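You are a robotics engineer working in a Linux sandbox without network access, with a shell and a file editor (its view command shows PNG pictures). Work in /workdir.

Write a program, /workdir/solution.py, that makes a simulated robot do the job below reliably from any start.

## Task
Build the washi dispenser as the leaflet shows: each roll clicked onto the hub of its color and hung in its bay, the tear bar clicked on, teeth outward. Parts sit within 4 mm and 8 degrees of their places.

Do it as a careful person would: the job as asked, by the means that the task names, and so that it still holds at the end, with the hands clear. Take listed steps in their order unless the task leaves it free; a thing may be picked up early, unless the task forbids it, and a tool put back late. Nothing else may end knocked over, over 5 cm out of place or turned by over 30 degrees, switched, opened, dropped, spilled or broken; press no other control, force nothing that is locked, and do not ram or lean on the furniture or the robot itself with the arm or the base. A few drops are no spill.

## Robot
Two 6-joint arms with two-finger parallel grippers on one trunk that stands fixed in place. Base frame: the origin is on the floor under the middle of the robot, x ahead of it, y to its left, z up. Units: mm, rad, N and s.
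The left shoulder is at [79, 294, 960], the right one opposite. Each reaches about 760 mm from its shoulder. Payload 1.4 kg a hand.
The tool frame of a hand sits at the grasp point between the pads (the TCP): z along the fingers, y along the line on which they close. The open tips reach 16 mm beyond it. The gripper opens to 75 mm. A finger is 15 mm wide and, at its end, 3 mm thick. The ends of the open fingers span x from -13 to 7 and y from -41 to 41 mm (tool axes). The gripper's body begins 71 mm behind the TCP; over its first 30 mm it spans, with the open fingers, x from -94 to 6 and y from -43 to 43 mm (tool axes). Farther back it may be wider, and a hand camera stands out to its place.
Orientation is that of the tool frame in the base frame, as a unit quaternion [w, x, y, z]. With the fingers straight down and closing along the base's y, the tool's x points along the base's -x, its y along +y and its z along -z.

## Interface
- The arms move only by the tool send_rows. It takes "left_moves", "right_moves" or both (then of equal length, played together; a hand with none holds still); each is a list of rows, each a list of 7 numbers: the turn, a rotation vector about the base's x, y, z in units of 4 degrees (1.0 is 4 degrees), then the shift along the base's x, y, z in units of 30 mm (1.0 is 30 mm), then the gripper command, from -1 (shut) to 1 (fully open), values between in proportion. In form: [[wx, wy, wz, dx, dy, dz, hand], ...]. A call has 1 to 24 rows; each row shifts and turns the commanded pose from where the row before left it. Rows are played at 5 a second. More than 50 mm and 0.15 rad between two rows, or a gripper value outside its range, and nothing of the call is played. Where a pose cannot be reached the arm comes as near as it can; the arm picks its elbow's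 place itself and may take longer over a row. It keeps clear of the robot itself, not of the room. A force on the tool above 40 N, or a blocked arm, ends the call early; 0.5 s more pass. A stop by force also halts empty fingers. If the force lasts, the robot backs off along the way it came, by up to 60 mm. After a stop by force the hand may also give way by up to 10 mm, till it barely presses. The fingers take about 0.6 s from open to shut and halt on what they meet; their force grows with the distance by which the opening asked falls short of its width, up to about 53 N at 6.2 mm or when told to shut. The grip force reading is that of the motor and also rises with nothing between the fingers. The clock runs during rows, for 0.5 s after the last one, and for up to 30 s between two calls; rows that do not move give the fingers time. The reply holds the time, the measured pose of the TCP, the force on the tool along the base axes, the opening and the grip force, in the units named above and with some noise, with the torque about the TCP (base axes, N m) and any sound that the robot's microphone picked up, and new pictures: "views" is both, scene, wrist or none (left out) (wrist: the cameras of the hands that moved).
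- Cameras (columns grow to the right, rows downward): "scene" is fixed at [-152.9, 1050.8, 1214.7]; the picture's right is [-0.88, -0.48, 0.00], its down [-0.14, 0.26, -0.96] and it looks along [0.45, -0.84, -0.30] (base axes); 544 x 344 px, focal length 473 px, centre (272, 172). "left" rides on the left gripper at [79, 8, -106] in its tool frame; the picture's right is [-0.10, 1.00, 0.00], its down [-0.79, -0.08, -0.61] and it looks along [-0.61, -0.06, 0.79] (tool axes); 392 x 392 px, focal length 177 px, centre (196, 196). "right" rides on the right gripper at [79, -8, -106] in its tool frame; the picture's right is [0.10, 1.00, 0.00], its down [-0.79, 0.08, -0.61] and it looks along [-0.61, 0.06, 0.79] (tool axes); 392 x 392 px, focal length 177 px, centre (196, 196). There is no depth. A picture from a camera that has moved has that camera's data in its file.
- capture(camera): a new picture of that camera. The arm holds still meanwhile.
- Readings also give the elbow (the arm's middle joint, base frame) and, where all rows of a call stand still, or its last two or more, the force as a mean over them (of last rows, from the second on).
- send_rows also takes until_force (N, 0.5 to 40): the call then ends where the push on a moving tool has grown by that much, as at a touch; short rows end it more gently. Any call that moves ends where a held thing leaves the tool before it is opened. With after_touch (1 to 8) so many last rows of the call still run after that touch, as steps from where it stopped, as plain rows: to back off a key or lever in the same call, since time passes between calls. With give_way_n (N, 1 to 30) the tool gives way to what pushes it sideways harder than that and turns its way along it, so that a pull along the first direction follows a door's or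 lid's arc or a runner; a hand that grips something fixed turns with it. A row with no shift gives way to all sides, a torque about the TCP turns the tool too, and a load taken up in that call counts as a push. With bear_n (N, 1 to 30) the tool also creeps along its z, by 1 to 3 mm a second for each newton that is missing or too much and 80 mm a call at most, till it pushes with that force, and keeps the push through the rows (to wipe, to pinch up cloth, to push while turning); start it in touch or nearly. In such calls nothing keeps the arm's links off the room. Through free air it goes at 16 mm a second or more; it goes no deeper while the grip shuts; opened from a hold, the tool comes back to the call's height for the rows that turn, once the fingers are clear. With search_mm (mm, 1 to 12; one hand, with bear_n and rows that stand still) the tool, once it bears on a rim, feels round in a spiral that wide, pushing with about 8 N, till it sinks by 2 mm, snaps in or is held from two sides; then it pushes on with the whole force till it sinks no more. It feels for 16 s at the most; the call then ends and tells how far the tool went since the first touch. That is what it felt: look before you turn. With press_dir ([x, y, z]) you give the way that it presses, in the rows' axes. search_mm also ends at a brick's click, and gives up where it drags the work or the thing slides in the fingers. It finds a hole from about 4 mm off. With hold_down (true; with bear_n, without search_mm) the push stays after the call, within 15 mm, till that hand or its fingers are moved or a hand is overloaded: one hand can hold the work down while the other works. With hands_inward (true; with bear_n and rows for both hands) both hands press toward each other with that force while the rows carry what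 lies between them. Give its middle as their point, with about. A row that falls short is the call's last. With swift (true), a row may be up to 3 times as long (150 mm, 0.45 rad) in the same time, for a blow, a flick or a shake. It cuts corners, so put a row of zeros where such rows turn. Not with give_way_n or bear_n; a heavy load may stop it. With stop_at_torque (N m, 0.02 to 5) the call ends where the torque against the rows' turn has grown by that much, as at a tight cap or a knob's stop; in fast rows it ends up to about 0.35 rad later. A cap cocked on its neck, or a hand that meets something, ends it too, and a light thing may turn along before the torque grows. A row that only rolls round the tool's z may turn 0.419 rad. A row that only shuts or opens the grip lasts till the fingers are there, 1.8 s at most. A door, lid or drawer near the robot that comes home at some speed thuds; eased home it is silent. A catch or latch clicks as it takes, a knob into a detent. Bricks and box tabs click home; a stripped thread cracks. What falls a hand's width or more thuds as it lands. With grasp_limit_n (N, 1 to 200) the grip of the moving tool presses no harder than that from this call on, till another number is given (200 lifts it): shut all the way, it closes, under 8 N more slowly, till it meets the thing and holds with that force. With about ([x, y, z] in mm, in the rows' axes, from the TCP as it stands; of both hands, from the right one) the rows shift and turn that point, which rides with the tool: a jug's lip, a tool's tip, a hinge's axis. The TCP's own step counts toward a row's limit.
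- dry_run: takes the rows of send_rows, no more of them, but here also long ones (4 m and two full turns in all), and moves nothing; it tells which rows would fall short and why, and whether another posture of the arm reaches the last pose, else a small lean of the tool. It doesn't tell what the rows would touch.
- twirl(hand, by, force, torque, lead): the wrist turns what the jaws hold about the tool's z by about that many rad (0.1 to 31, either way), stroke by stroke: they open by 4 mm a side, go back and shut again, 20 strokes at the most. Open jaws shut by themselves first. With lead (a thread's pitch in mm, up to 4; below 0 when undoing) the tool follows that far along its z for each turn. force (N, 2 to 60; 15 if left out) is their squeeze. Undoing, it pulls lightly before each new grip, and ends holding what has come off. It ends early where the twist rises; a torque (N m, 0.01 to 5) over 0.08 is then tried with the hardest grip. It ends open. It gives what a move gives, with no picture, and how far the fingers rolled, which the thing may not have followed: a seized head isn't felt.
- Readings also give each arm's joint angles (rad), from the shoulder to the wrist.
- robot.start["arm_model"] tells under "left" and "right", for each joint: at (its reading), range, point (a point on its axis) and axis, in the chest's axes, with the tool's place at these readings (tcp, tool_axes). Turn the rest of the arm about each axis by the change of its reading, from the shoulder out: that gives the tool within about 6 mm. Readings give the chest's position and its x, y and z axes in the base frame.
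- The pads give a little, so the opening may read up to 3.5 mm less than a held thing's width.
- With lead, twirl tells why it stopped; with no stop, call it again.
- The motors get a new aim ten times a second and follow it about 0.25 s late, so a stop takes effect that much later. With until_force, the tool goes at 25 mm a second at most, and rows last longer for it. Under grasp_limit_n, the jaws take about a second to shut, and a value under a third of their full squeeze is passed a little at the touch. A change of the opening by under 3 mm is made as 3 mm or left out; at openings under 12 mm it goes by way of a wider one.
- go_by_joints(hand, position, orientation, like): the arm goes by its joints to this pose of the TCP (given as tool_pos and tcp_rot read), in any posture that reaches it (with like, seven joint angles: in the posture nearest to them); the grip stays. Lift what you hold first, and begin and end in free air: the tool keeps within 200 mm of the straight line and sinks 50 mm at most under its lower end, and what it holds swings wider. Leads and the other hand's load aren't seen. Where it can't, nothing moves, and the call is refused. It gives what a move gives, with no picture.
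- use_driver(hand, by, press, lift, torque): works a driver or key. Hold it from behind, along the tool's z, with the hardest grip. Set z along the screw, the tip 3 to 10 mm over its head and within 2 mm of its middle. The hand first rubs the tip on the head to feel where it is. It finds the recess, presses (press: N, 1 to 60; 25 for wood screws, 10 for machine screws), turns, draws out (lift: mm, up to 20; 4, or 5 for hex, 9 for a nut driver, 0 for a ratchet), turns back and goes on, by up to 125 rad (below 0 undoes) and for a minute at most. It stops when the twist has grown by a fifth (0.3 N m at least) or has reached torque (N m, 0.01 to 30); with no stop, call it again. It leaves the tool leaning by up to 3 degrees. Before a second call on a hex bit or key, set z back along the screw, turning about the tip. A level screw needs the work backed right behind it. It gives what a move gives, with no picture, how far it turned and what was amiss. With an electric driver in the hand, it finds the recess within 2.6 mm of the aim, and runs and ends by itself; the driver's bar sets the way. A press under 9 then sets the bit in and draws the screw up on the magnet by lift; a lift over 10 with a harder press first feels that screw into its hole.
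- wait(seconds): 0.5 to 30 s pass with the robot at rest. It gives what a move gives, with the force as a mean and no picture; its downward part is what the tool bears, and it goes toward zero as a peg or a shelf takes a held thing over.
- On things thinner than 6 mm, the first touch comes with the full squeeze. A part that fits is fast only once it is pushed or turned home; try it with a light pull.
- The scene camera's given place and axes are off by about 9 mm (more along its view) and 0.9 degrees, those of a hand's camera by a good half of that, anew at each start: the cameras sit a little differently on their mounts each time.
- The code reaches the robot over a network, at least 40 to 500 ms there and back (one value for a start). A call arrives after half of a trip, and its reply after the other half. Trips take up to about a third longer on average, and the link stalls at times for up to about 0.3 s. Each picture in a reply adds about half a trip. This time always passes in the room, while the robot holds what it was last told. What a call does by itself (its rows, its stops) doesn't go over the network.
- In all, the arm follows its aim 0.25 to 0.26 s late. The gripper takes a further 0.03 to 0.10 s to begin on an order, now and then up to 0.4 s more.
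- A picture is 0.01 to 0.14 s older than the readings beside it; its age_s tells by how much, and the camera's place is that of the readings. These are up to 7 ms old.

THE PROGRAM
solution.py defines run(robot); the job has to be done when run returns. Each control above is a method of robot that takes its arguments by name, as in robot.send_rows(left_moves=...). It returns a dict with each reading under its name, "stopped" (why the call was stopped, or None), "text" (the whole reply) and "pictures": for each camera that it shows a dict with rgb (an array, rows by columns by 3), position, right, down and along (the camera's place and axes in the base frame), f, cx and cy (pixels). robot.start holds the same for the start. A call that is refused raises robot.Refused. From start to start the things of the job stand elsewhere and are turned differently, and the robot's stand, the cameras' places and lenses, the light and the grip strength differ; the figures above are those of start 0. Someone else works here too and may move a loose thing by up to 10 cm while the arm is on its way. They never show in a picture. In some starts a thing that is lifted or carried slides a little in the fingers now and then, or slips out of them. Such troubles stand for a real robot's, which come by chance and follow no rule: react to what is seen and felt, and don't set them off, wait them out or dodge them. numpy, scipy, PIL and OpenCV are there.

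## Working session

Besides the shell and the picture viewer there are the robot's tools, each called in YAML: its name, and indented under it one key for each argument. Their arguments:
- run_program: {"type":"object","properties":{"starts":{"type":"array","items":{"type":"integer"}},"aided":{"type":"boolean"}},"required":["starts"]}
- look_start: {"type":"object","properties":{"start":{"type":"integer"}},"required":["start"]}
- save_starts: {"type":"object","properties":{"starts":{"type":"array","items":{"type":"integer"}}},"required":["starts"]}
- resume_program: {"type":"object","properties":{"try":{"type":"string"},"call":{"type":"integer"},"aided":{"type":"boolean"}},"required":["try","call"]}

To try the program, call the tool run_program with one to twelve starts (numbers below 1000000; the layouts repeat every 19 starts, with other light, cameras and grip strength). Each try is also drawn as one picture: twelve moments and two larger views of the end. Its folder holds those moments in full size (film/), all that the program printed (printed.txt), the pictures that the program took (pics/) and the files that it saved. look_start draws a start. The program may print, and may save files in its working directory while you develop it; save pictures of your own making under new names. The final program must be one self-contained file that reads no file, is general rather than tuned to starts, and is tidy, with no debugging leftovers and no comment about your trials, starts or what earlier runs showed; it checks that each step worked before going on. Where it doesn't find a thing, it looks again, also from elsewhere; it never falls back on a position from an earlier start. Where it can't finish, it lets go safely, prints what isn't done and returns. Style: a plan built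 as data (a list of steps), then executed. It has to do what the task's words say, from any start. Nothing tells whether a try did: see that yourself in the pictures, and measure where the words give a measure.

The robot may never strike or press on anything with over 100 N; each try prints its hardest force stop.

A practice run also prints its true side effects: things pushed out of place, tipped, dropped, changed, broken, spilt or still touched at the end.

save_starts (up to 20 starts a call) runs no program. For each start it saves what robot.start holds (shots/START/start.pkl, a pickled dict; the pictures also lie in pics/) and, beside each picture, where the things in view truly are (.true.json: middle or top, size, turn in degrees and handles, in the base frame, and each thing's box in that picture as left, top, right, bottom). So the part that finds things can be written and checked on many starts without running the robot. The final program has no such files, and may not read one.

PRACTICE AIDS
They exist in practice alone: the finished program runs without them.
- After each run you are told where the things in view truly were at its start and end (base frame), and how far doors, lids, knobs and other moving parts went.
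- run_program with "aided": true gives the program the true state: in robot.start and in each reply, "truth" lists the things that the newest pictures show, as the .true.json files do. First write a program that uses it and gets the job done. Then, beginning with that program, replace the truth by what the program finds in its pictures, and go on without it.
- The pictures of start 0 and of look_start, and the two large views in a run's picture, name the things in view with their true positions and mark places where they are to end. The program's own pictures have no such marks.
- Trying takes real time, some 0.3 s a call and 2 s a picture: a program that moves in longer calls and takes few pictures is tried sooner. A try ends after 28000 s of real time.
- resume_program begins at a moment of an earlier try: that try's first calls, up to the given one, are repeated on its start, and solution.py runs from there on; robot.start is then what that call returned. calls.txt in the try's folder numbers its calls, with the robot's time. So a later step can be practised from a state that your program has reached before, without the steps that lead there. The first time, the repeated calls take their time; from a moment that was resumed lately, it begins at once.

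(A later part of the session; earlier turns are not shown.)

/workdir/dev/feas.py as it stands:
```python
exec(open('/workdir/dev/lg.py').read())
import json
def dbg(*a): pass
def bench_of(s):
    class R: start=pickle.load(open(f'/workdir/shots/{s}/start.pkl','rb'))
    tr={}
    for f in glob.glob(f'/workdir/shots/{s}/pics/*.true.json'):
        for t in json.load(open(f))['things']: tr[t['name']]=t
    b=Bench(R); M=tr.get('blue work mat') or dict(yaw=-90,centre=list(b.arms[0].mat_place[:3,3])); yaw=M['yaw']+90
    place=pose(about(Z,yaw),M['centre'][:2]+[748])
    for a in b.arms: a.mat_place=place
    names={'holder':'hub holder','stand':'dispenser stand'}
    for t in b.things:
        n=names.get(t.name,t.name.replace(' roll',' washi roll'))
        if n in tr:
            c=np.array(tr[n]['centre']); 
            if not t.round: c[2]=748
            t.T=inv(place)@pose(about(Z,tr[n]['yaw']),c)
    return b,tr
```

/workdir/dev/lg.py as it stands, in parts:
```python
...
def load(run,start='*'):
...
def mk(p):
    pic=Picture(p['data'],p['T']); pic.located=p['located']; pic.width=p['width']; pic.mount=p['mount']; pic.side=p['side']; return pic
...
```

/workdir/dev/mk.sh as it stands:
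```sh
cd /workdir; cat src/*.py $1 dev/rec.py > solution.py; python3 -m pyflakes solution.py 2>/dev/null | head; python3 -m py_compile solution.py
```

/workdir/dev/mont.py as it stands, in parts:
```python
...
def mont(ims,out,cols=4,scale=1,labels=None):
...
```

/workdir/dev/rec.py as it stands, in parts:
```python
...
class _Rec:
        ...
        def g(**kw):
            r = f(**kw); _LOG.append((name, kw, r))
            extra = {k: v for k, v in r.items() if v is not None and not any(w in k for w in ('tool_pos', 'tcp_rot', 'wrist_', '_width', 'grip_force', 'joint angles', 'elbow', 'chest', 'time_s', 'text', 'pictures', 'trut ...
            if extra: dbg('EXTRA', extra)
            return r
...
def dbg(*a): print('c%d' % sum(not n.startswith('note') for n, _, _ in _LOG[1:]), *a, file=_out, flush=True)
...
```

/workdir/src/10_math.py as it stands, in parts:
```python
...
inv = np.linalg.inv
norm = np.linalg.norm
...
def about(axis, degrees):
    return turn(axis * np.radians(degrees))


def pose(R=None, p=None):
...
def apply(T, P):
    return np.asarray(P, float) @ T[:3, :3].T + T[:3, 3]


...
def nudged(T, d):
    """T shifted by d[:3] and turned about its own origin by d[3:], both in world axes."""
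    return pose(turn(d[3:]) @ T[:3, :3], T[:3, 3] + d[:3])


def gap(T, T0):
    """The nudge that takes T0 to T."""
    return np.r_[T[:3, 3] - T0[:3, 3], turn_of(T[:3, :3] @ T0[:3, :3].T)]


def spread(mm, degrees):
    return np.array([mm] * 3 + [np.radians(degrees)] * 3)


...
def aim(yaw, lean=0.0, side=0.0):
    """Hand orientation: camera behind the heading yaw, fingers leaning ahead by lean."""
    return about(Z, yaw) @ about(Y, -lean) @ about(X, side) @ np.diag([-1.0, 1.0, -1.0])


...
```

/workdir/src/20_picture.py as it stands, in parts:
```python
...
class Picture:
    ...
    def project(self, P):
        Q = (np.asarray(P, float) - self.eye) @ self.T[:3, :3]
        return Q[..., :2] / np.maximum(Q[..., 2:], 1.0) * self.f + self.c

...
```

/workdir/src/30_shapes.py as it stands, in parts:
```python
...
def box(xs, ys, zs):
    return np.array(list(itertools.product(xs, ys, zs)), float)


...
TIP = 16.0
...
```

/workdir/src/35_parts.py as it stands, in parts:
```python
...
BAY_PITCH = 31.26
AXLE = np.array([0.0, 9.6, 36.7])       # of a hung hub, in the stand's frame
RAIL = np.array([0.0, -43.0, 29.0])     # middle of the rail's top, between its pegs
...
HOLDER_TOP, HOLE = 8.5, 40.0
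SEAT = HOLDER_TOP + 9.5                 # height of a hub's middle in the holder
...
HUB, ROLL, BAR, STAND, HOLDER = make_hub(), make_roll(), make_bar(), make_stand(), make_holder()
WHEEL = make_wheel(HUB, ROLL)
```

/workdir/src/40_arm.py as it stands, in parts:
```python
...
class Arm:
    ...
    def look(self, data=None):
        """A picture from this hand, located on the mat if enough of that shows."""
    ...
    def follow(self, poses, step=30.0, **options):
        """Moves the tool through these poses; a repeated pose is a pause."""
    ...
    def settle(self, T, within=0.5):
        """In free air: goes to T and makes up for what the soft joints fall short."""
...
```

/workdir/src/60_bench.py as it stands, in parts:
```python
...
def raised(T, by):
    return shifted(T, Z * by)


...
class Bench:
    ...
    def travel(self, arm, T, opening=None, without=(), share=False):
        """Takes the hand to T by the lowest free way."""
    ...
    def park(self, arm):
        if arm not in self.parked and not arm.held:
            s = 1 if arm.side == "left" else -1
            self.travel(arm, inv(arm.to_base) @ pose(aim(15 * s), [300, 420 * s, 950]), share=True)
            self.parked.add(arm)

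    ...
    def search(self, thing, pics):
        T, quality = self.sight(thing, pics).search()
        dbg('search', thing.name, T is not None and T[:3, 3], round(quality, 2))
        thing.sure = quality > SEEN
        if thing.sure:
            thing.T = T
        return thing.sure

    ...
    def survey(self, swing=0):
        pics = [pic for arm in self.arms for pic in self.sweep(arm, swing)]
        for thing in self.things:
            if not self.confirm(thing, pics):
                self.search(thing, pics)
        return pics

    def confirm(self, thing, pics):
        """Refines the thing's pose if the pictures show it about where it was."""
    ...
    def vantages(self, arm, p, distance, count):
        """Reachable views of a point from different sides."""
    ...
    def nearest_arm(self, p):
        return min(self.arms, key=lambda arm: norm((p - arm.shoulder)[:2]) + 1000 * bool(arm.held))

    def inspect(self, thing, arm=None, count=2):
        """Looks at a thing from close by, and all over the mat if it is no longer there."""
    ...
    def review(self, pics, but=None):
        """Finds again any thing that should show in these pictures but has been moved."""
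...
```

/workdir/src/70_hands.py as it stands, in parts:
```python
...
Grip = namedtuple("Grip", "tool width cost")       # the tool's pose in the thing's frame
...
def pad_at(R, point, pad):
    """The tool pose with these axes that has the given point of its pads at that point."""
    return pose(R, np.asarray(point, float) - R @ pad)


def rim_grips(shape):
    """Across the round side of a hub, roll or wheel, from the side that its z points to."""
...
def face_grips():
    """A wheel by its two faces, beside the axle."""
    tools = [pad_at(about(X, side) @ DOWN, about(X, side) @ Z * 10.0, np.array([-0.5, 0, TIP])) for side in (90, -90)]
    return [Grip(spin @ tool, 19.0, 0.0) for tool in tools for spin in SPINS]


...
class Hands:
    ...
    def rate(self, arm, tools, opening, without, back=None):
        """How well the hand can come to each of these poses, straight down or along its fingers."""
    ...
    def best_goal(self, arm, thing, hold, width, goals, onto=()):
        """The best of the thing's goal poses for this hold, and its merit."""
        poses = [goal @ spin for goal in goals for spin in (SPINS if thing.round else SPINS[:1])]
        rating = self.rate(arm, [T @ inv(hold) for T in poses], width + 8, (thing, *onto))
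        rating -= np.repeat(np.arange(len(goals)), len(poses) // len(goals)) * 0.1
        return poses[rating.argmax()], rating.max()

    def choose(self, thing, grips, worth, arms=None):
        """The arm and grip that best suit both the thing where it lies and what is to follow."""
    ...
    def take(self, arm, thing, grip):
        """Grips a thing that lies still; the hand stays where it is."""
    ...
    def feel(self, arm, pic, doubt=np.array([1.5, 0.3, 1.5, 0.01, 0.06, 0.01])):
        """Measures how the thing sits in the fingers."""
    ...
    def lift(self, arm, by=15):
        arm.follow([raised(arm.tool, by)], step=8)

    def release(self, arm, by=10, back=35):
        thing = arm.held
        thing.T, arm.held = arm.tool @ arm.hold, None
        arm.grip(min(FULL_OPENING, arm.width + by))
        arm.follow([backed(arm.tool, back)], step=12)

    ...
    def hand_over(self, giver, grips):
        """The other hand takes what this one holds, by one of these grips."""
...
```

```bash
cd /workdir; cat > tmp/f2.py <<'E'
exec(open('/workdir/dev/feas.py').read())
def grips(skew,side=0):
    out=[]
    for x in (-55,-30,0,30,55):
        for lean in (0,10,20,30,37,44,50,56):
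            a=np.radians(lean)
            for yaw in (0,180):
              for sg in (-1,1):
               for sd in {-side,side}: out.append(Grip(pad_at(aim(yaw+sg*skew,lean,sd),[x,-1.5,0.5+5*np.cos(a)+7*abs(np.sin(a))+side/6],np.array([-1.0,0,TIP-5])),17.5,(x,lean,sg*skew)))
    return out
for s in range(19):
    b,tr=bench_of(s); h=Hands(b)
    if b.bar.T is None or b.stand.T is None: print(s,'-'); continue
    out=[]
    for skew,side in ((0,0),(0,12),(15,0),(30,0),(45,0),(60,0)):
        G=grips(skew,side); best=(-9.9,'')
        for arm in b.arms:
            r=h.rate(arm,[b.bar.T@g.tool for g in G],34+skew*.5,[b.bar],back=True); 
            if r.max()>best[0]: best=(r.max(),arm.side[0]+str(G[r.argmax()].cost[:2]))
        out.append('%4.1f %-11s'%best)
    print('%2d'%s,tr['tear bar']['centre'][:2],'%4d'%tr['tear bar']['yaw'],'|'.join(out))
E
python3 tmp/f2.py
```

```text
 0 [593.0, -150.0]  -84 -9.9            |-0.2 r(0, 44)   |-0.0 r(30, 44)  |-0.0 r(30, 44)  |-0.0 r(30, 44)  |-0.0 r(-55, 44) 
 1 [656.0, -50.0]  -84 -9.9            |-9.9            |-9.9            |-9.9            |-0.0 r(55, 44)  |-2.2 r(55, 37)  
 2 [662.0, -195.0]  -95 -9.9            |-9.9            |-9.9            |-0.0 r(0, 44)   |-0.0 r(-55, 44) |-0.0 r(-55, 44) 
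 3 [558.0, -58.0]   84 -0.0 r(30, 44)  |-0.2 l(-30, 44) |-0.0 r(30, 44)  |-0.0 l(30, 37)  |-0.0 l(30, 37)  |-0.0 l(55, 37)  
 4 [549.0, -174.0]   96 -0.0 r(0, 44)   |-0.2 r(-55, 44) |-0.0 r(-55, 44) |-0.0 r(-55, 44) |-0.0 r(-55, 44) |-0.0 r(-55, 44) 
 5 [520.0, -94.0]   86 -0.0 l(55, 44)  |-0.2 r(-30, 44) |-0.0 l(55, 44)  |-0.0 r(-55, 37) |-0.0 r(-55, 37) |-0.0 r(-55, 37) 
 6 [522.0, -361.0]   88 -0.0 r(-55, 44) |-0.2 r(-55, 44) |-0.0 r(-55, 44) |-0.0 r(-55, 44) |-0.0 r(-55, 44) |-0.0 r(0, 44)   
 7 [542.0, -3.0]   80 -0.0 r(-55, 44) |-0.2 r(-55, 44) |-0.0 r(-55, 44) |-0.0 l(55, 37)  |-0.0 l(55, 30)  |-0.0 l(55, 30)  
 8 [589.0, -256.0]  -83 -9.9            |-0.2 r(-55, 44) |-0.0 r(-55, 44) |-0.0 r(-55, 44) |-0.0 r(-30, 44) |-0.0 r(0, 44)   
 9 [553.0, -142.0]  -89 -0.0 r(-55, 44) |-0.2 r(-55, 44) |-0.0 r(-55, 44) |-0.0 r(-55, 44) |-0.0 r(-30, 44) |-0.0 r(0, 44)   
10 [602.0, -144.0]   90 -9.9            |-0.2 r(-55, 44) |-0.0 r(-55, 44) |-0.0 r(-55, 44) |-0.0 r(-55, 44) |-0.0 r(-55, 44) 
11 [589.0, -86.0]   99 -1.5 l(55, 44)  |-0.2 l(30, 44)  |-0.1 r(-30, 44) |-0.0 r(-55, 44) |-0.0 r(-55, 44) |-0.0 r(-55, 44) 
12 [536.0, -191.0] -110 -0.0 r(-55, 44) |-0.2 r(-55, 44) |-0.0 r(-55, 44) |-0.0 r(-55, 44) |-0.0 r(-30, 44) |-0.0 r(0, 44)   
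13 [533.0, -287.0]  -84 -0.0 r(30, 44)  |-0.2 r(55, 44)  |-0.0 r(55, 44)  |-0.0 r(55, 44)  |-0.0 r(55, 44)  |-0.0 r(55, 44)  
14 [554.0, -332.0]  -89 -0.0 r(30, 44)  |-0.2 r(-55, 44) |-0.0 r(-55, 44) |-0.0 r(55, 44)  |-0.0 r(30, 44)  |-0.0 r(-55, 44) 
15 [584.0, -305.0]  -84 -0.5 r(55, 37)  |-0.3 r(-55, 37) |-0.0 r(-55, 37) |-0.0 r(55, 44)  |-0.0 r(-55, 44) |-0.0 r(-55, 44) 
16 [543.0, -259.0] -108 -0.0 r(-55, 44) |-0.2 r(-55, 44) |-0.0 r(-55, 44) |-0.0 r(-55, 44) |-0.0 r(0, 44)   |-0.0 r(55, 44)  
17 [543.0, -200.0]  -84 -0.0 r(-55, 44) |-0.2 r(-55, 44) |-0.0 r(-55, 44) |-0.0 r(-55, 44) |-0.0 r(-55, 44) |-0.0 r(-55, 44) 
18 [556.0, -162.0]   84 -0.0 r(-55, 44) |-0.2 r(-55, 44) |-0.0 r(-55, 44) |-0.0 r(-55, 44) |-0.0 r(-55, 44) |-0.0 r(-30, 44) 
```

```bash
cd /workdir; cat > dev/e6.py <<'E'
def holes(b): return [b.holder.T @ pose(p=c) for c in box((-HOLE, HOLE), (-HOLE, HOLE), (SEAT,))]
def run(robot):
    b = Bench(robot); h = Hands(b); L, R = b.arms
    b.survey()
    hub, roll = b.hubs['pink'], b.rolls['pink']
    b.inspect(hub)
    goals = sorted(holes(b), key=lambda T: -min(70, *(norm(T[:3, 3] - t.p) for t in b.things if t.round and t is not hub)))
    _, arm, grip = h.choose(hub, rim_grips(HUB), lambda a, g: h.best_goal(a, hub, inv(g.tool), g.width, goals)[1])
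    h.take(arm, hub, grip); h.lift(arm)
    goal, _ = h.best_goal(arm, hub, arm.hold, grip.width, goals)
    b.travel(arm, raised(goal, 12) @ inv(arm.hold)); pic = arm.look(); h.feel(arm, pic)
    T = goal @ inv(arm.hold); arm.settle(raised(T, 8)); pic = arm.look(); h.feel(arm, pic); arm.settle(raised(T, 8))
    arm.follow([raised(T, -3)] * 2, step=4); dbg('hub', gap(arm.tool, T) / spread(1, 1), arm.force)
    h.release(arm)
    b.inspect(hub, count=1); b.inspect(roll, count=1)
    _, arm, grip = h.choose(roll, rim_grips(ROLL), lambda a, g: h.best_goal(a, roll, inv(g.tool), g.width, [hub.T], [hub])[1])
    h.take(arm, roll, grip); h.lift(arm)
    goal, _ = h.best_goal(arm, roll, arm.hold, grip.width, [hub.T], [hub])
    b.travel(arm, raised(goal, 28) @ inv(arm.hold)); pic = arm.look(); h.feel(arm, pic)
    T = goal @ inv(arm.hold); arm.settle(raised(T, 20)); pic = arm.look(); h.feel(arm, pic); arm.settle(raised(T, 20))
    for dz in (0, -4, -8, -11, -14, -17, -20, -23, -26):
        ok = arm.follow([raised(T, dz)] * 3, step=5); dbg('roll', dz, gap(arm.tool, T) / spread(1, 1), arm.force)
        if not ok or 'click' in arm.reply['text']: break
    dbg(arm.reply['text'][-600:])
    arm.follow([raised(T, 0)], step=5); dbg('eased', gap(arm.tool, T) / spread(1, 1), arm.force)
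    pic = arm.look(); h.feel(arm, pic)
    b.things.remove(roll); hub.shape = WHEEL; arm.held = hub
    arm.follow([raised(T, 20)], step=5); pic = arm.look(); h.feel(arm, pic)
    taker = h.hand_over(arm, face_grips())
    b.review([taker.look()])
    goals = [b.stand.T @ pose(about(Y, 90), AXLE + [BAY_PITCH * -1.5, 0, up]) for up in (3, 5, 7, 9)]
    goal, m = h.best_goal(taker, hub, taker.hold, 19, goals); dbg('goal', m, apply(inv(b.stand.T), goal[:3, 3]))
    rel = inv(b.stand.T) @ goal
    b.travel(taker, raised(goal, 42) @ inv(taker.hold))
    for i in range(2):
        pic = taker.look(); h.feel(taker, pic)
        if not b.confirm(b.stand, [pic]): b.search(b.stand, [pic])
        T = b.stand.T @ rel @ inv(taker.hold); taker.settle(raised(T, 34))
    for dz in (25, 20, 15, 10, 5, 2, 0):
        taker.follow([raised(T, dz)] * 3, step=5); dbg('hang', dz, gap(taker.tool, T) / spread(1, 1), taker.force)
    taker.look(); h.release(taker, 8); pic = taker.look(); hub.T = b.stand.T @ pose(about(Y, 90), AXLE + [BAY_PITCH * -1.5, 0, 0]); b.confirm(hub, [pic])
    b.inspect(b.stand)
    grips = [Grip(pad_at(aim(yaw, lean), RAIL + [x, 0, -4], np.array([-1.0, 0, TIP - 5])), 13.6, abs(x) / 30) for yaw in (0, 180) for lean in (0, 15, 30) for x in (-25, 0, 25)]
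    _, arm, grip = h.choose(b.stand, grips, lambda a, g: 0)
    h.take(arm, b.stand, grip)
    T = arm.tool; arm.follow([nudged(T, np.array([-70, -20, 1, 0, 0, 0.6]))] * 2, step=8); dbg('dragged', arm.force, arm.width)
    h.feel(arm, arm.look()); h.release(arm); b.inspect(b.stand); b.park(L); b.park(R)
E
sh dev/mk.sh dev/e6.py
```

```text
(no output)
```

run_program:
  starts: [5]
  aided: true

```text
start 5: the program ran to its end; ended at 195 s after 117 calls; force stops 0; side effects: wd hub pink is still touched; picture: runs/010_start5/film.png
truly, at the start (base frame, mm): dispenser stand middle [430.0, -15.0, 774.0], turned -87.0 degrees; pink hub middle [446.0, 143.0, 763.0], turned -10.0 degrees; yellow hub middle [372.0, 177.0, 763.0], turned 22.0 degrees; green hub middle [361.0, 337.0, 762.0], turned 164.0 degrees; purple hub middle [349.0, 238.0, 762.0], turned 119.0 degrees; pink washi roll middle [336.0, -21.0, 755.0], turned -93.0 degrees; yellow washi roll middle [341.0, -208.0, 755.0], turned -110.0 degrees; green washi roll middle [306.0, -114.0, 755.0], turned -55.0 degrees; purple washi roll middle [435.0, -263.0, 755.0], turned 114.0 degrees; tear bar middle [520.0, -94.0, 752.0], turned 86.0 degrees; blue work mat middle [412.0, 17.0, 744.0], turned -91.0 degrees; hub holder middle [454.0, 221.0, 752.0], turned -91.0 degrees; washi dispenser leaflet middle [732.0, 85.0, 873.0], turned -86.0 degrees
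truly, at the end (base frame, mm): dispenser stand middle [430.0, -15.0, 774.0], turned -87.0 degrees; pink hub middle [417.0, 88.0, 802.0], turned 147.0 degrees; yellow hub middle [372.0, 177.0, 763.0], turned 22.0 degrees; green hub middle [361.0, 337.0, 762.0], turned 164.0 degrees; purple hub middle [349.0, 238.0, 762.0], turned 119.0 degrees; pink washi roll middle [417.0, 88.0, 803.0], turned -56.0 degrees; yellow washi roll middle [341.0, -208.0, 755.0], turned -110.0 degrees; green washi roll middle [306.0, -114.0, 755.0], turned -55.0 degrees; purple washi roll middle [435.0, -263.0, 755.0], turned 114.0 degrees; tear bar middle [520.0, -94.0, 752.0], turned 86.0 degrees; blue work mat middle [412.0, 17.0, 744.0], turned -91.0 degrees; hub holder middle [454.0, 221.0, 752.0], turned -91.0 degrees; washi dispenser leaflet middle [732.0, 85.0, 873.0], turned -86.0 degrees
truly, parts that move: cats drawer slides from 0 (shut) to 302 (open) mm: 0 at the start, 0 to 0 on the way, 0 at the end
 "solution.py", line 1403, in run
    b.travel(taker, raised(goal, 42) @ inv(taker.hold))
    ~~~~~~~~^^^^^^^^^^^^^^^^^^^^^^^^^^^^^^^^^^^^^^^^^^^
  File "solution.py", line 1053, in travel
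    raise Trouble("no free way for the %s hand" % arm.side)
<run_path>.Trouble: no free way for the right hand
```

```bash
cd /workdir; grep -v "travel\|search" runs/010_start5/dbg.txt | cut -c1-230 | head -90
```

```text
c27 choose pink hub 92 -0.62 left
c29 confirm pink hub [ 32.93 126.51  14.83] moved [ 0.04  0.03 -0.01  1.16 -0.17 -1.48] 0.87
c40 at grip [ 0.19  0.51  0.16 -0.04  0.12 -0.04] [-0.8  0.4 -0.6]
c42 closed 27.3 51.8 [-0.24 -1.73  0.41 -0.24 -0.03 -0.1 ]
c42 feel pink hub [-0.91 -0.02 13.06] [-0.17 -0.02 -0.01 -0.12  0.65  0.02] 0.83
c45 feel pink hub [-0.79  0.01 12.89] [ 0.12  0.03 -0.17  0.09 -0.06 -0.02] 0.8
c51 feel pink hub [-0.77 -0.   12.88] [ 0.02 -0.01 -0.01 -0.03 -0.04  0.01] 0.81
c55 hub [ 0.25  0.2  -0.76 -0.09 -0.13  0.17] [-0.9 -0.2  3.2]
c62 choose pink roll 133 -0.73 left
c66 confirm pink roll [-74.83 -38.83   7.5 ] moved [ 0.15  0.05 -0.   -0.   -0.   -0.  ] 0.71
c71 at grip [ 0.43  0.5   0.36 -0.03 -0.06  0.26] [0.  0.1 0.7]
c73 closed 42.6 52.8 [ 0.12  0.27  0.58 -0.03 -0.02 -0.14]
c73 feel pink roll [-0.61 -0.06 12.33] [ 0.02 -0.06 -0.05  0.01  0.12 -0.  ] 0.72
c77 feel pink roll [-0.68 -0.07 12.45] [-0.07 -0.01  0.12  0.04  0.01 -0.01] 0.65
c80 feel pink roll [-0.7  -0.06 12.47] [-0.03  0.01  0.02 -0.01 -0.15  0.  ] 0.64
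c86 roll 0 [ 0.61  0.07  1.46 -0.   -0.29  0.15] [-2.62  0.8   3.53]
c87 roll -4 [ 0.41 -0.12  0.65 -0.   -0.29  0.15] [-0.4   0.2   8.49]
c88 EXTRA {'heard': 'snap'}
c88 roll -8 [-0.28  0.17 -1.25  0.09 -0.22  0.15] [ 0.32 -0.1  13.29]
c89 roll -11 [-0.29  0.07 -1.65  0.16 -0.3   0.15] [ 0.6   0.16 17.26]
c90 roll -14 [-0.37  0.07 -2.56  0.17 -0.14  0.14] [-2.1   0.07 20.86]
c91 roll -17 [-0.47  0.47 -3.06  0.26 -0.07  0.13] [-1.63  0.11 23.75]
c92 roll -20 [-1.66  0.86 -4.36  0.28  0.1   0.28] [-2.75  0.35 27.99]
c93 roll -23 [-2.82  0.84 -6.87  0.4   0.48  0.24] [-2.98  0.52 28.98]
c94 roll -26 [-4.1   1.23 -9.18  0.5   0.73  0.38] [-1.56 -0.1  30.03]
c94  0.871, 0.0, 1.419, 0.848, 1.398, -1.485]
left_elbow: [272.9, 235.7, 1130.1]
right_tool_pos: [296.3, -417.5, 947.0]
right_tcp_rot: [-0.011, 0.116, 0.993, 0.026]
right_wrist_force: [-0.3, 0.3, 0.4]
right_mean force: [0.51, -0.14, -0.22]
right_wrist_torque: [-0.01, 0.03, -0.03]
right_width: 74.9
right_grip_force: 0.0
right_joint angles: [-0.452, 0.175, 0.0, 1.773, 1.232, 1.529, -0.22]
right_elbow: [118.9, -329.1, 1219.9]
left joints allow a turn about the tool's z of: [0.524, -3.665]
chest position: [-0.5, -0.2, 959.9]
chest axes: [[1.0, 0.0, 0.0005], [0.0, 1.0, 0.0002], [-0.0005, -0.0002, 1.0]]
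c95 eased [ 0.5   0.38  0.65  0.24 -0.38  0.24] [-1.2 -0.5  0.8]
c96 feel pink roll [-0.75 -0.06 12.38] [-0.04  0.01 -0.09  0.1  -0.4  -0.02] 0.72
c98 feel pink hub [-0.47 -0.07 12.03] [ 0.27 -0.01 -0.35  0.06  0.19 -0.01] 0.77
c98 pass 12 698 -0.92 [ 5.06 69.9  55.03] axis [0.23 0.47 0.85] giver [-0.1  -0.38 -0.92] taker [ 0.9   0.22 -0.37] in giver [-0.95 -0.26  0.16]
c101 feel pink hub [-0.44 -0.09 12.05] [ 0.03 -0.02  0.02 -0.04 -0.07  0.01] 0.81
c105 offered True [-0.16  0.26 -0.82 -0.07 -0.25  0.15] 0.73
c107 offered True [-0.39  0.06 -0.85 -0.18 -0.2   0.16] 0.71
c112 both 42.6 17.9 [-1.9  0.5  0.6] [ 0.96  1.7  -0.25]
c116 feel pink hub [-0.34  0.18 26.25] [-0.77  0.18  0.44  0.08 -0.   -0.26] 0.67
c117 goal -inf [-46.89   9.6   39.7 ]
c117 Traceback (most recent call last):
  File "solution.py", line 1447, in run
    try: _run(_Rec(robot))
         ~~~~^^^^^^^^^^^^^
  File "solution.py", line 1403, in run
    ~~~~~~~~^^^^^^^^^^^^^^^^^^^^^^^^^^^^^^^^^^^^^^^^^^^
    raise Trouble("no free way for the %s hand" % arm.side)
<run_path>.Trouble: no free way for the right hand
```

```bash
cd /workdir; ls -t tmp | head -30; ls runs; ls runs/006*/ runs/004*/ 2>/dev/null | head -30
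```

```text
f2.py
f1.py
f0.py
log.pkl
dbg.txt
a.png
col.pkl
b.png
t.py
stand.pkl
loc.pkl
m3.png
m2.png
m1.png
m0.png
002_start1
003_start5
004_start5
005_start6
006_start6
007_start0
007_start1
007_start2
007_start3
007_start4
007_start5
007_start6
007_start7
007_start8
007_start9
008_start1
008_start10
008_start13
008_start2
008_start3
008_start7
009_start5
010_start5
runs/004_start5/:
calls.txt
film
film.png
log.pkl
pics
printed.txt
solution.py

runs/006_start6/:
calls.txt
film
film.png
log.pkl
pics
printed.txt
solution.py
```

```bash
cd /workdir; cat dev/mont.py; grep -n "leaf\|700\|732" dev/e[1-4].py | head; cat > tmp/t.py <<'E'
exec(open('/workdir/dev/lg.py').read())
ims=[];names=[]
for d in sorted(glob.glob('/workdir/runs/00[2-6]_*')):
    log=pickle.load(open(d+'/log.pkl','rb'))
    for i,(n,kw,r) in enumerate(log):
        for k,p in (r.get('pictures') or {}).items():
            if k!='scene' and p['along'][2]>-0.6: ims.append(p['rgb'][:,:,::-1]); names.append(d[-10:]+' %d'%i)
print(names); mont(ims[:12],'/workdir/tmp/a.png',4,1.0,names[:12])
E
python3 tmp/t.py
```

```text
import sys,cv2,numpy as np,glob
def mont(ims,out,cols=4,scale=1,labels=None):
    L=[]
    for i,im in enumerate(ims):
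        im=cv2.resize(im,None,fx=scale,fy=scale,interpolation=cv2.INTER_CUBIC) if scale!=1 else im.copy()
        if labels: cv2.putText(im,str(labels[i]),(4,16),0,0.5,(0,255,255),1)
        L.append(im)
    h=max(i.shape[0] for i in L); w=max(i.shape[1] for i in L)
    L=[np.pad(i,((0,h-i.shape[0]),(0,w-i.shape[1]),(0,0))) for i in L]
    while len(L)%cols: L.append(np.zeros_like(L[0]))
    cv2.imwrite(out,np.vstack([np.hstack(L[i:i+cols]) for i in range(0,len(L),cols)]))
if __name__=='__main__':
    out,cols,scale=sys.argv[1],int(sys.argv[2]),float(sys.argv[3]); fs=sys.argv[4:]
    mont([cv2.imread(f) for f in fs],out,cols,scale,[f.split('/')[-1] for f in fs])
dev/e1.py:22:        x.move('left',[560,150,900],orient(0,0),views='wrist',tag='leaflet'); x.show('left')
dev/e1.py:23:        x.move('left',[560,0,900],orient(0,0),views='wrist',tag='leaflet'); x.show('left')
dev/e2.py:7:L=np.array([732,85,873.])
dev/e2.py:8:def leaf(u,v): # u to the reader's right, v up the sheet
dev/e2.py:11:SHOTS=[('left',leaf(-150,200),-5,60,180,15),('left',leaf(-50,200),-10,60,180,15),('left',leaf(50,200),-20,65,190,15),
dev/e2.py:12:('left',leaf(-150,70),-5,50,180,15),('left',leaf(-50,70),-10,50,180,15),('left',leaf(50,70),-20,50,190,15),('left',leaf(150,70),-25,55,200,15),Traceback (most recent call last):
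  File "/workdir/tmp/t.py", line 4, in <module>
    log=pickle.load(open(d+'/log.pkl','rb'))
                    ~~~~^^^^^^^^^^^^^^^^^^^
FileNotFoundError: [Errno 2] No such file or directory: '/workdir/runs/002_start1/log.pkl'
```

```bash
cd /workdir; ls runs/003_start5/pics runs/002_start1/pics | grep png | tr '\n' ' '; sed -n 11,16p dev/e2.py | cut -c1-200; python3 dev/mont.py tmp/a.png 4 1.2 $(ls runs/003_start5/pics/*left.png | sed -n 2,9p)
```

```text
000_left.png 000_right.png 000_scene.png 000_left.png 000_right.png 000_scene.png 001_left.png 002_left.png 003_left.png 005_left.png 006_left.png 008_left.png 009_left.png 011_left.png 013_left.png 015_left.png 018_right.png 019_right.png 020_right.png 022_right.png SHOTS=[('left',leaf(-150,200),-5,60,180,15),('left',leaf(-50,200),-10,60,180,15),('left',leaf(50,200),-20,65,190,15),
('left',leaf(-150,70),-5,50,180,15),('left',leaf(-50,70),-10,50,180,15),('left',leaf(50,70),-20,50,190,15),('left',leaf(150,70),-25,55,200,15),
('left',[430,-15,775],0,25,175,20),('left',[420,20,775],-90,25,170,10),('left',[420,20,775],-90,0,175,20),('left',[420,-15,775],-45,20,175,20),
('left',[349,238,765],0,30,185,0),('left',[349,238,765],0,0,140,25),('left',[372,177,765],-30,10,150,20),('left',[454,221,757],0,0,150,20),
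('left',None,0,0,0,0),
('right',[520,-94,757],15,15,150,20),('right',[520,-94,757],0,30,160,5),('right',[520,-130,757],80,25,160,5),('right',[435,-263,763],0,0,135,20),('right',[435,-263,763],0,30,160,5),('right',[420,-50,7
```

View /workdir/tmp/a.png

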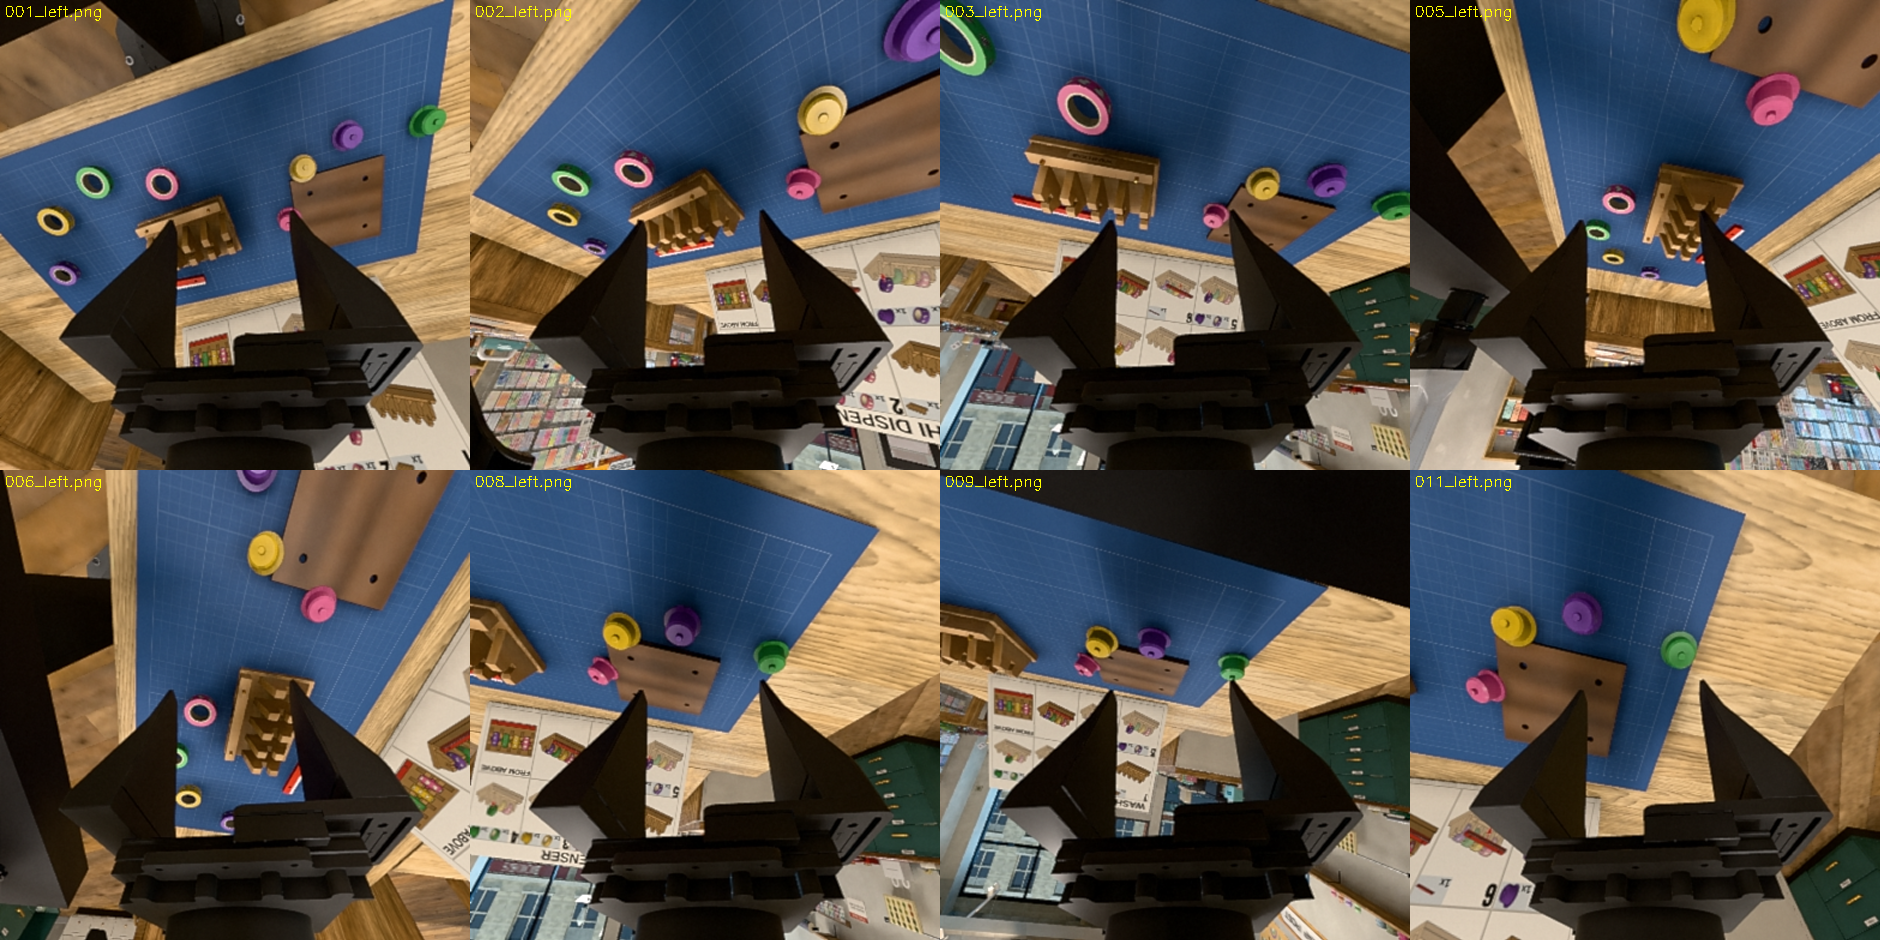

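```bash
cd /workdir; cat > dev/e7.py <<'E'
def bar_grips():
    out=[]
    for x in (-50,-25,0,25,50):
        for lean in (-10,0,10,20,30,40):
            a=np.radians(lean)
            for yaw in (0,180): out.append(Grip(pad_at(aim(yaw,lean),[x,-1.7,1.0+5*np.cos(a)+7*abs(np.sin(a))],np.array([-1.0,0,TIP-5])),17.5,abs(lean-5)/25+abs(x)/40))
    return out
def run(robot):
    b = Bench(robot); h = Hands(b); L, R = b.arms
    b.survey()
    b.inspect(b.stand)
    grips = [Grip(pad_at(aim(yaw, lean), RAIL + [x, 0, -4], np.array([-1.0, 0, TIP - 5])), 13.6, abs(x) / 30) for yaw in (0, 180) for lean in (0, 15, 30) for x in (-25, 0, 25)]
    _, arm, grip = h.choose(b.stand, grips, lambda a, g: 0)
    h.take(arm, b.stand, grip)
    T = arm.tool; arm.follow([nudged(T, np.array([-30, 60, 0.5, 0, 0, 0.65]))] * 2, step=8); dbg('dragged', arm.force, arm.width)
    h.feel(arm, arm.look()); h.release(arm); b.inspect(b.stand)
    for x in (-50, 50):
        p = apply(b.stand.T, RAIL + [x, 0, 0]); a = b.nearest_arm(p)
        for V in b.vantages(a, p, 165, 2): b.travel(a, V, 75); a.look()
    b.inspect(b.bar); bar = b.bar
    goals = [b.stand.T @ pose(p=RAIL)]
    _, arm, grip = h.choose(bar, bar_grips(), lambda a, g: h.best_goal(a, bar, inv(g.tool), g.width, goals)[1])
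    h.take(arm, bar, grip); h.lift(arm); h.feel(arm, arm.look(), spread(1, 4))
    b.travel(arm, raised(goals[0], 14) @ inv(arm.hold))
    for i in range(3):
        pic = arm.look(); h.feel(arm, pic, spread(0.5, 2)); b.confirm(b.stand, [pic])
        T = b.stand.T @ pose(p=RAIL) @ inv(arm.hold); dbg('above', gap(arm.tool, T) / spread(1, 1)); arm.settle(raised(T, 10), 0.4)
    for dz in (7, 5, 3, 1, -1, -4, -8, -12, -16, -20):
        ok = arm.follow([raised(T, dz)] * 3, step=5); dbg('bar', dz, gap(arm.tool, T) / spread(1, 1), arm.force)
        if dz in (3, -1): h.feel(arm, arm.look(), spread(0.5, 2)); dbg('true', gap(arm.tool @ arm.hold, b.stand.T @ pose(p=RAIL)) / spread(1, 1))
        if not ok or arm.reply.get('heard'): break
    arm.follow([T], step=5); h.feel(arm, arm.look(), spread(0.5, 2)); dbg('true', gap(arm.tool @ arm.hold, b.stand.T @ pose(p=RAIL)) / spread(1, 1))
    h.release(arm); b.inspect(b.stand); b.park(L); b.park(R)
E
sh dev/mk.sh dev/e7.py
```

```text
(no output)
```

run_program:
  starts: [5]
  aided: true

```text
start 5: the program ran to its end; ended at 193 s after 111 calls; force stops 0; side effects: none; picture: runs/011_start5/film.png
truly, at the start (base frame, mm): dispenser stand middle [430.0, -15.0, 774.0], turned -87.0 degrees; pink hub middle [446.0, 143.0, 763.0], turned -10.0 degrees; yellow hub middle [372.0, 177.0, 763.0], turned 22.0 degrees; green hub middle [361.0, 337.0, 762.0], turned 164.0 degrees; purple hub middle [349.0, 238.0, 762.0], turned 119.0 degrees; pink washi roll middle [336.0, -21.0, 755.0], turned -93.0 degrees; yellow washi roll middle [341.0, -208.0, 755.0], turned -110.0 degrees; green washi roll middle [306.0, -114.0, 755.0], turned -55.0 degrees; purple washi roll middle [435.0, -263.0, 755.0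], turned 114.0 degrees; tear bar middle [520.0, -94.0, 752.0], turned 86.0 degrees; blue work mat middle [412.0, 17.0, 744.0], turned -91.0 degrees; hub holder middle [454.0, 221.0, 752.0], turned -91.0 degrees; washi dispenser leaflet middle [732.0, 85.0, 873.0], turned -86.0 degrees
truly, at the end (base frame, mm): dispenser stand middle [411.0, 50.0, 774.0], turned -52.0 degrees; pink hub middle [446.0, 143.0, 763.0], turned -10.0 degrees; green hub middle [361.0, 337.0, 762.0], turned 164.0 degrees; pink washi roll middle [336.0, -21.0, 755.0], turned -93.0 degrees; yellow washi roll middle [341.0, -208.0, 755.0], turned -110.0 degrees; green washi roll middle [306.0, -114.0, 755.0], turned -55.0 degrees; purple washi roll middle [435.0, -263.0, 755.0], turned 114.0 degrees; tear bar middle [377.0, 23.0, 785.0], turned -52.0 degrees; mounting board middle [400.0, -680.0, 901.0], turned -90.0 degrees; hub holder middle [454.0, 221.0, 752.0], turned -91.0 degrees; glue tin middle [600.0, -680.0, 909.0], turned 180.0 degrees; cats drawer middle [424.0, -763.0, 770.0], slid to 0.0 (shut 0.0, open 302.0)
truly, parts that move: cats drawer slides from 0 (shut) to 302 (open) mm: 0 at the start, 0 to 0 on the way, 0 at the end
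```

```bash
cd /workdir; grep -v "travel" runs/011_start5/dbg.txt | cut -c1-200 | tail -n +12
```

```text
c26 search stand [ 20.11 -30.78   0.01] 0.75
c26 choose stand 18 0.0 left
c30 confirm stand [ 19.9  -32.28   0.02] moved [-0.22 -1.5   0.01  0.    0.    0.18] 0.82
c34 at grip [-0.24 -0.13 -0.65 -0.07  0.02  0.12] [-0.5   0.93  1.07]
c36 closed 13.8 52.5 [ 0.36  0.81 -0.93  0.19  0.18  0.23]
c36 feel stand [-1.69 42.83 33.65] [ 0.38 -0.17 -1.29  0.01  0.09  0.09] 0.82
c37 dragged [ 6.9 -7.1 -0.3] 13.8
c38 feel stand [ 0.62 42.59 33.1 ] [ 2.31 -0.24 -0.55  0.3   5.67 -0.06] 0.85
c44 search stand [ 0.   32.75  0.01] 0.84
c57 search tear bar [ 108.25 -109.68    0.01] 0.75
c57 choose tear bar 34 -0.82 right
c59 confirm tear bar [ 107.92 -109.52    0.01] moved [-0.33  0.16  0.    0.   -0.    0.09] 0.79
c70 at grip [ 0.42 -1.18  0.24 -0.23  0.11 -0.1 ] [-4.5 -2.6  3.8]
c72 closed 16.4 52.0 [ 0.81 -2.55  0.51 -0.46  0.17 -0.29]
c72 feel tear bar [-2.35  1.85 18.94] [-0.07  0.15 -0.01  0.08  0.02 -0.2 ] 0.81
c74 feel tear bar [-2.28  1.65 18.85] [ 0.07 -0.2  -0.09  1.12  0.09 -0.17] 0.8
c77 feel tear bar [-2.38  1.64 18.93] [-0.09 -0.01  0.08  0.24 -0.07  0.05] 0.8
c77 confirm stand [ 1.6  32.97  0.02] moved [ 1.6   0.22  0.01  0.    0.   -0.06] 0.75
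c77 above [-1.91 -2.32 15.16  0.04  0.43  0.05]
c83 feel tear bar [-2.41  1.63 18.98] [-0.03 -0.01  0.05  0.1  -0.05 -0.01] 0.79
c83 confirm stand [ 1.73 32.97  0.03] moved [ 0.13  0.    0.01  0.    0.   -0.01] 0.72
c83 above [-0.35  0.14  7.91 -0.2  -0.21  0.06]
c89 feel tear bar [-2.4   1.63 19.01] [ 0.01 -0.    0.03  0.14  0.02  0.  ] 0.8
c89 confirm stand [ 1.7  32.92  0.03] moved [-0.03 -0.05  0.01  0.    0.    0.04] 0.73
c89 above [-0.52  1.95 10.35  0.15 -0.15  0.13]
c91 bar 7 [-0.79  0.16  8.2  -0.01 -0.18  0.07] [-1.65 -1.57  0.83]
c92 bar 5 [-0.92 -0.01  5.64 -0.38  0.09 -0.01] [-3.82 -3.59  0.49]
c93 bar 3 [-1.52  0.08  4.94 -0.38  0.09 -0.01] [1.18 0.82 3.57]
c94 feel tear bar [-2.46  1.61 19.08] [-0.06 -0.02  0.07  0.04 -0.05 -0.02] 0.81
c94 true [-1.28  0.51  4.99 -0.28  0.14  0.06]
c95 bar 1 [-1.17 -0.66  4.11 -0.42  0.23 -0.05] [-1.55 -1.07  5.71]
c96 bar -1 [-1.28 -0.26  3.84 -0.36  0.08 -0.04] [2.84 3.   9.41]
c97 feel tear bar [-2.47  1.6  19.1 ] [-0.01 -0.01  0.03  0.2  -0.04 -0.05] 0.8
c97 true [-1.45  0.41  3.88 -0.35  0.18  0.08]
c98 bar -4 [-0.67 -0.65  3.23 -0.18  0.1  -0.03] [-0.28 -0.03 12.56]
c99 EXTRA {'heard': 'snap'}
c99 bar -8 [-1.35 -0.75  2.02 -0.28  0.14 -0.04] [-0.05 -0.63 17.15]
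c101 feel tear bar [-2.49  1.56 19.11] [-0.02 -0.04  0.01  0.36 -0.07 -0.05] 0.79
c101 true [-1.19  0.33  2.8  -0.52  0.35  0.05]
c110 search stand [ 0.09 32.83  0.01] 0.84
```

View /workdir/runs/011_start5/film.png

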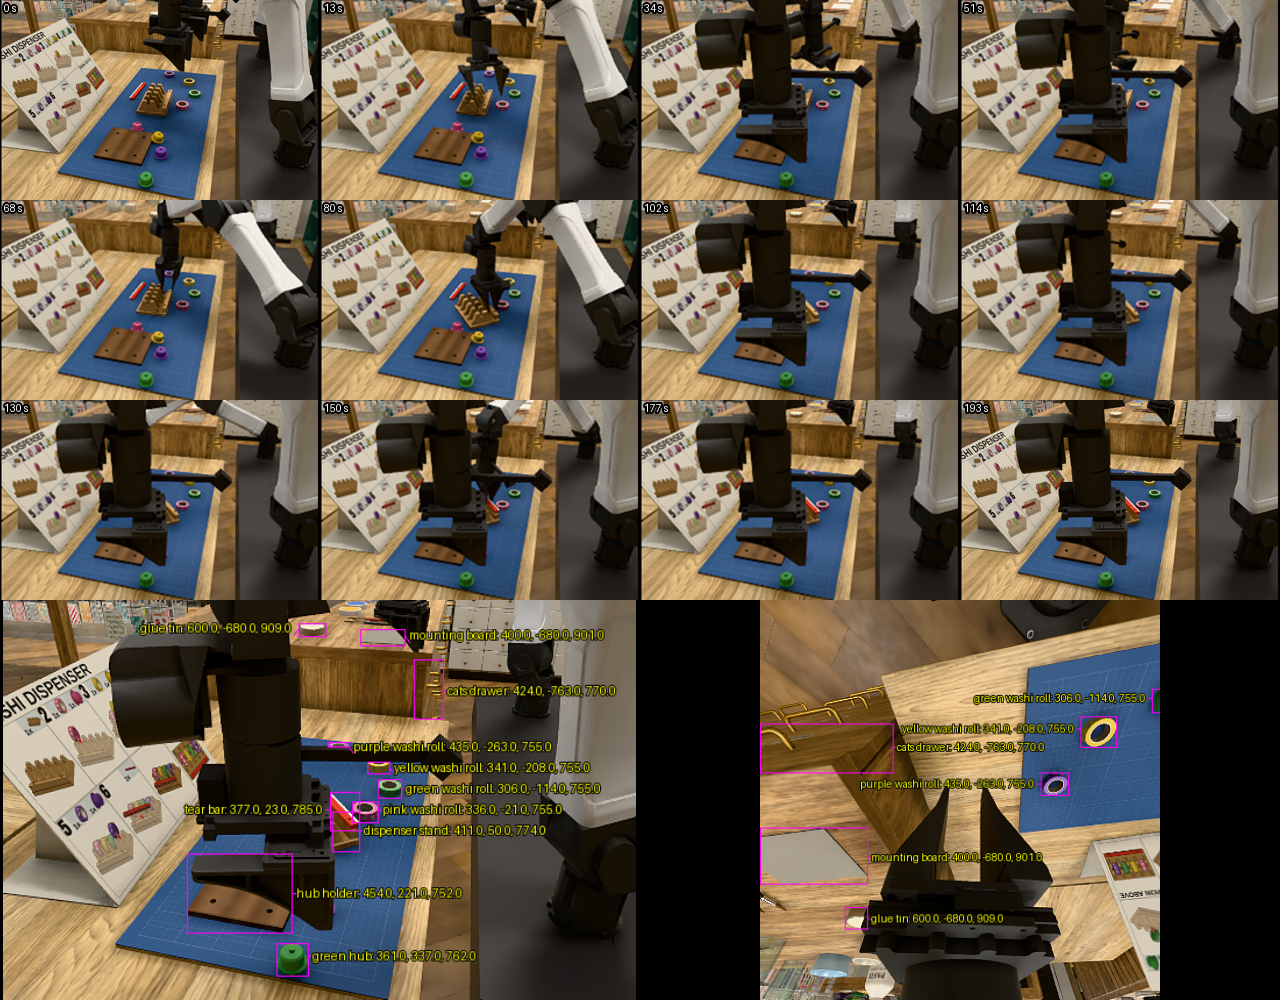

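```bash
cd /workdir; cat > tmp/t.py <<'E'
exec(open('/workdir/dev/lg.py').read())
log,P=load(11,5); print([(i,p['call']) for i,p in enumerate(P)])
ims=[]
for i,p in enumerate(P):
    if p['call'] in range(45,54) or p['call'] in (83,101) or p['call']>104:
        pic=mk(p); T=dict(P[-1]['things'])['stand']; uv=pic.project(apply(T,STAND.corners)); x0,y0=uv.min(0).clip(0).astype(int)-5;x1,y1=uv.max(0).astype(int)+5
        im=(255*(pic.rgb[max(0,y0):min(y1,260),max(0,x0):x1,::-1]/255.)**0.7).astype(np.uint8); z=480/max(im.shape); ims.append(cv2.resize(im,None,fx=z,fy=z,interpolation=cv2.INTER_CUBIC))
mont(ims,'/workdir/tmp/a.png',4)
E
python3 tmp/t.py
```

```text
[(0, 3), (1, 5), (2, 7), (3, 9), (4, 11), (5, 14), (6, 16), (7, 18), (8, 20), (9, 22), (10, 24), (11, 26), (12, 30), (13, 36), (14, 38), (15, 42), (16, 44), (17, 46), (18, 48), (19, 51), (20, 53), (21, 55), (22, 57), (23, 59), (24, 72), (25, 74), (26, 77), (27, 83), (28, 89), (29, 94), (30, 97), (31, 101), (32, 108), (33, 110)]
```

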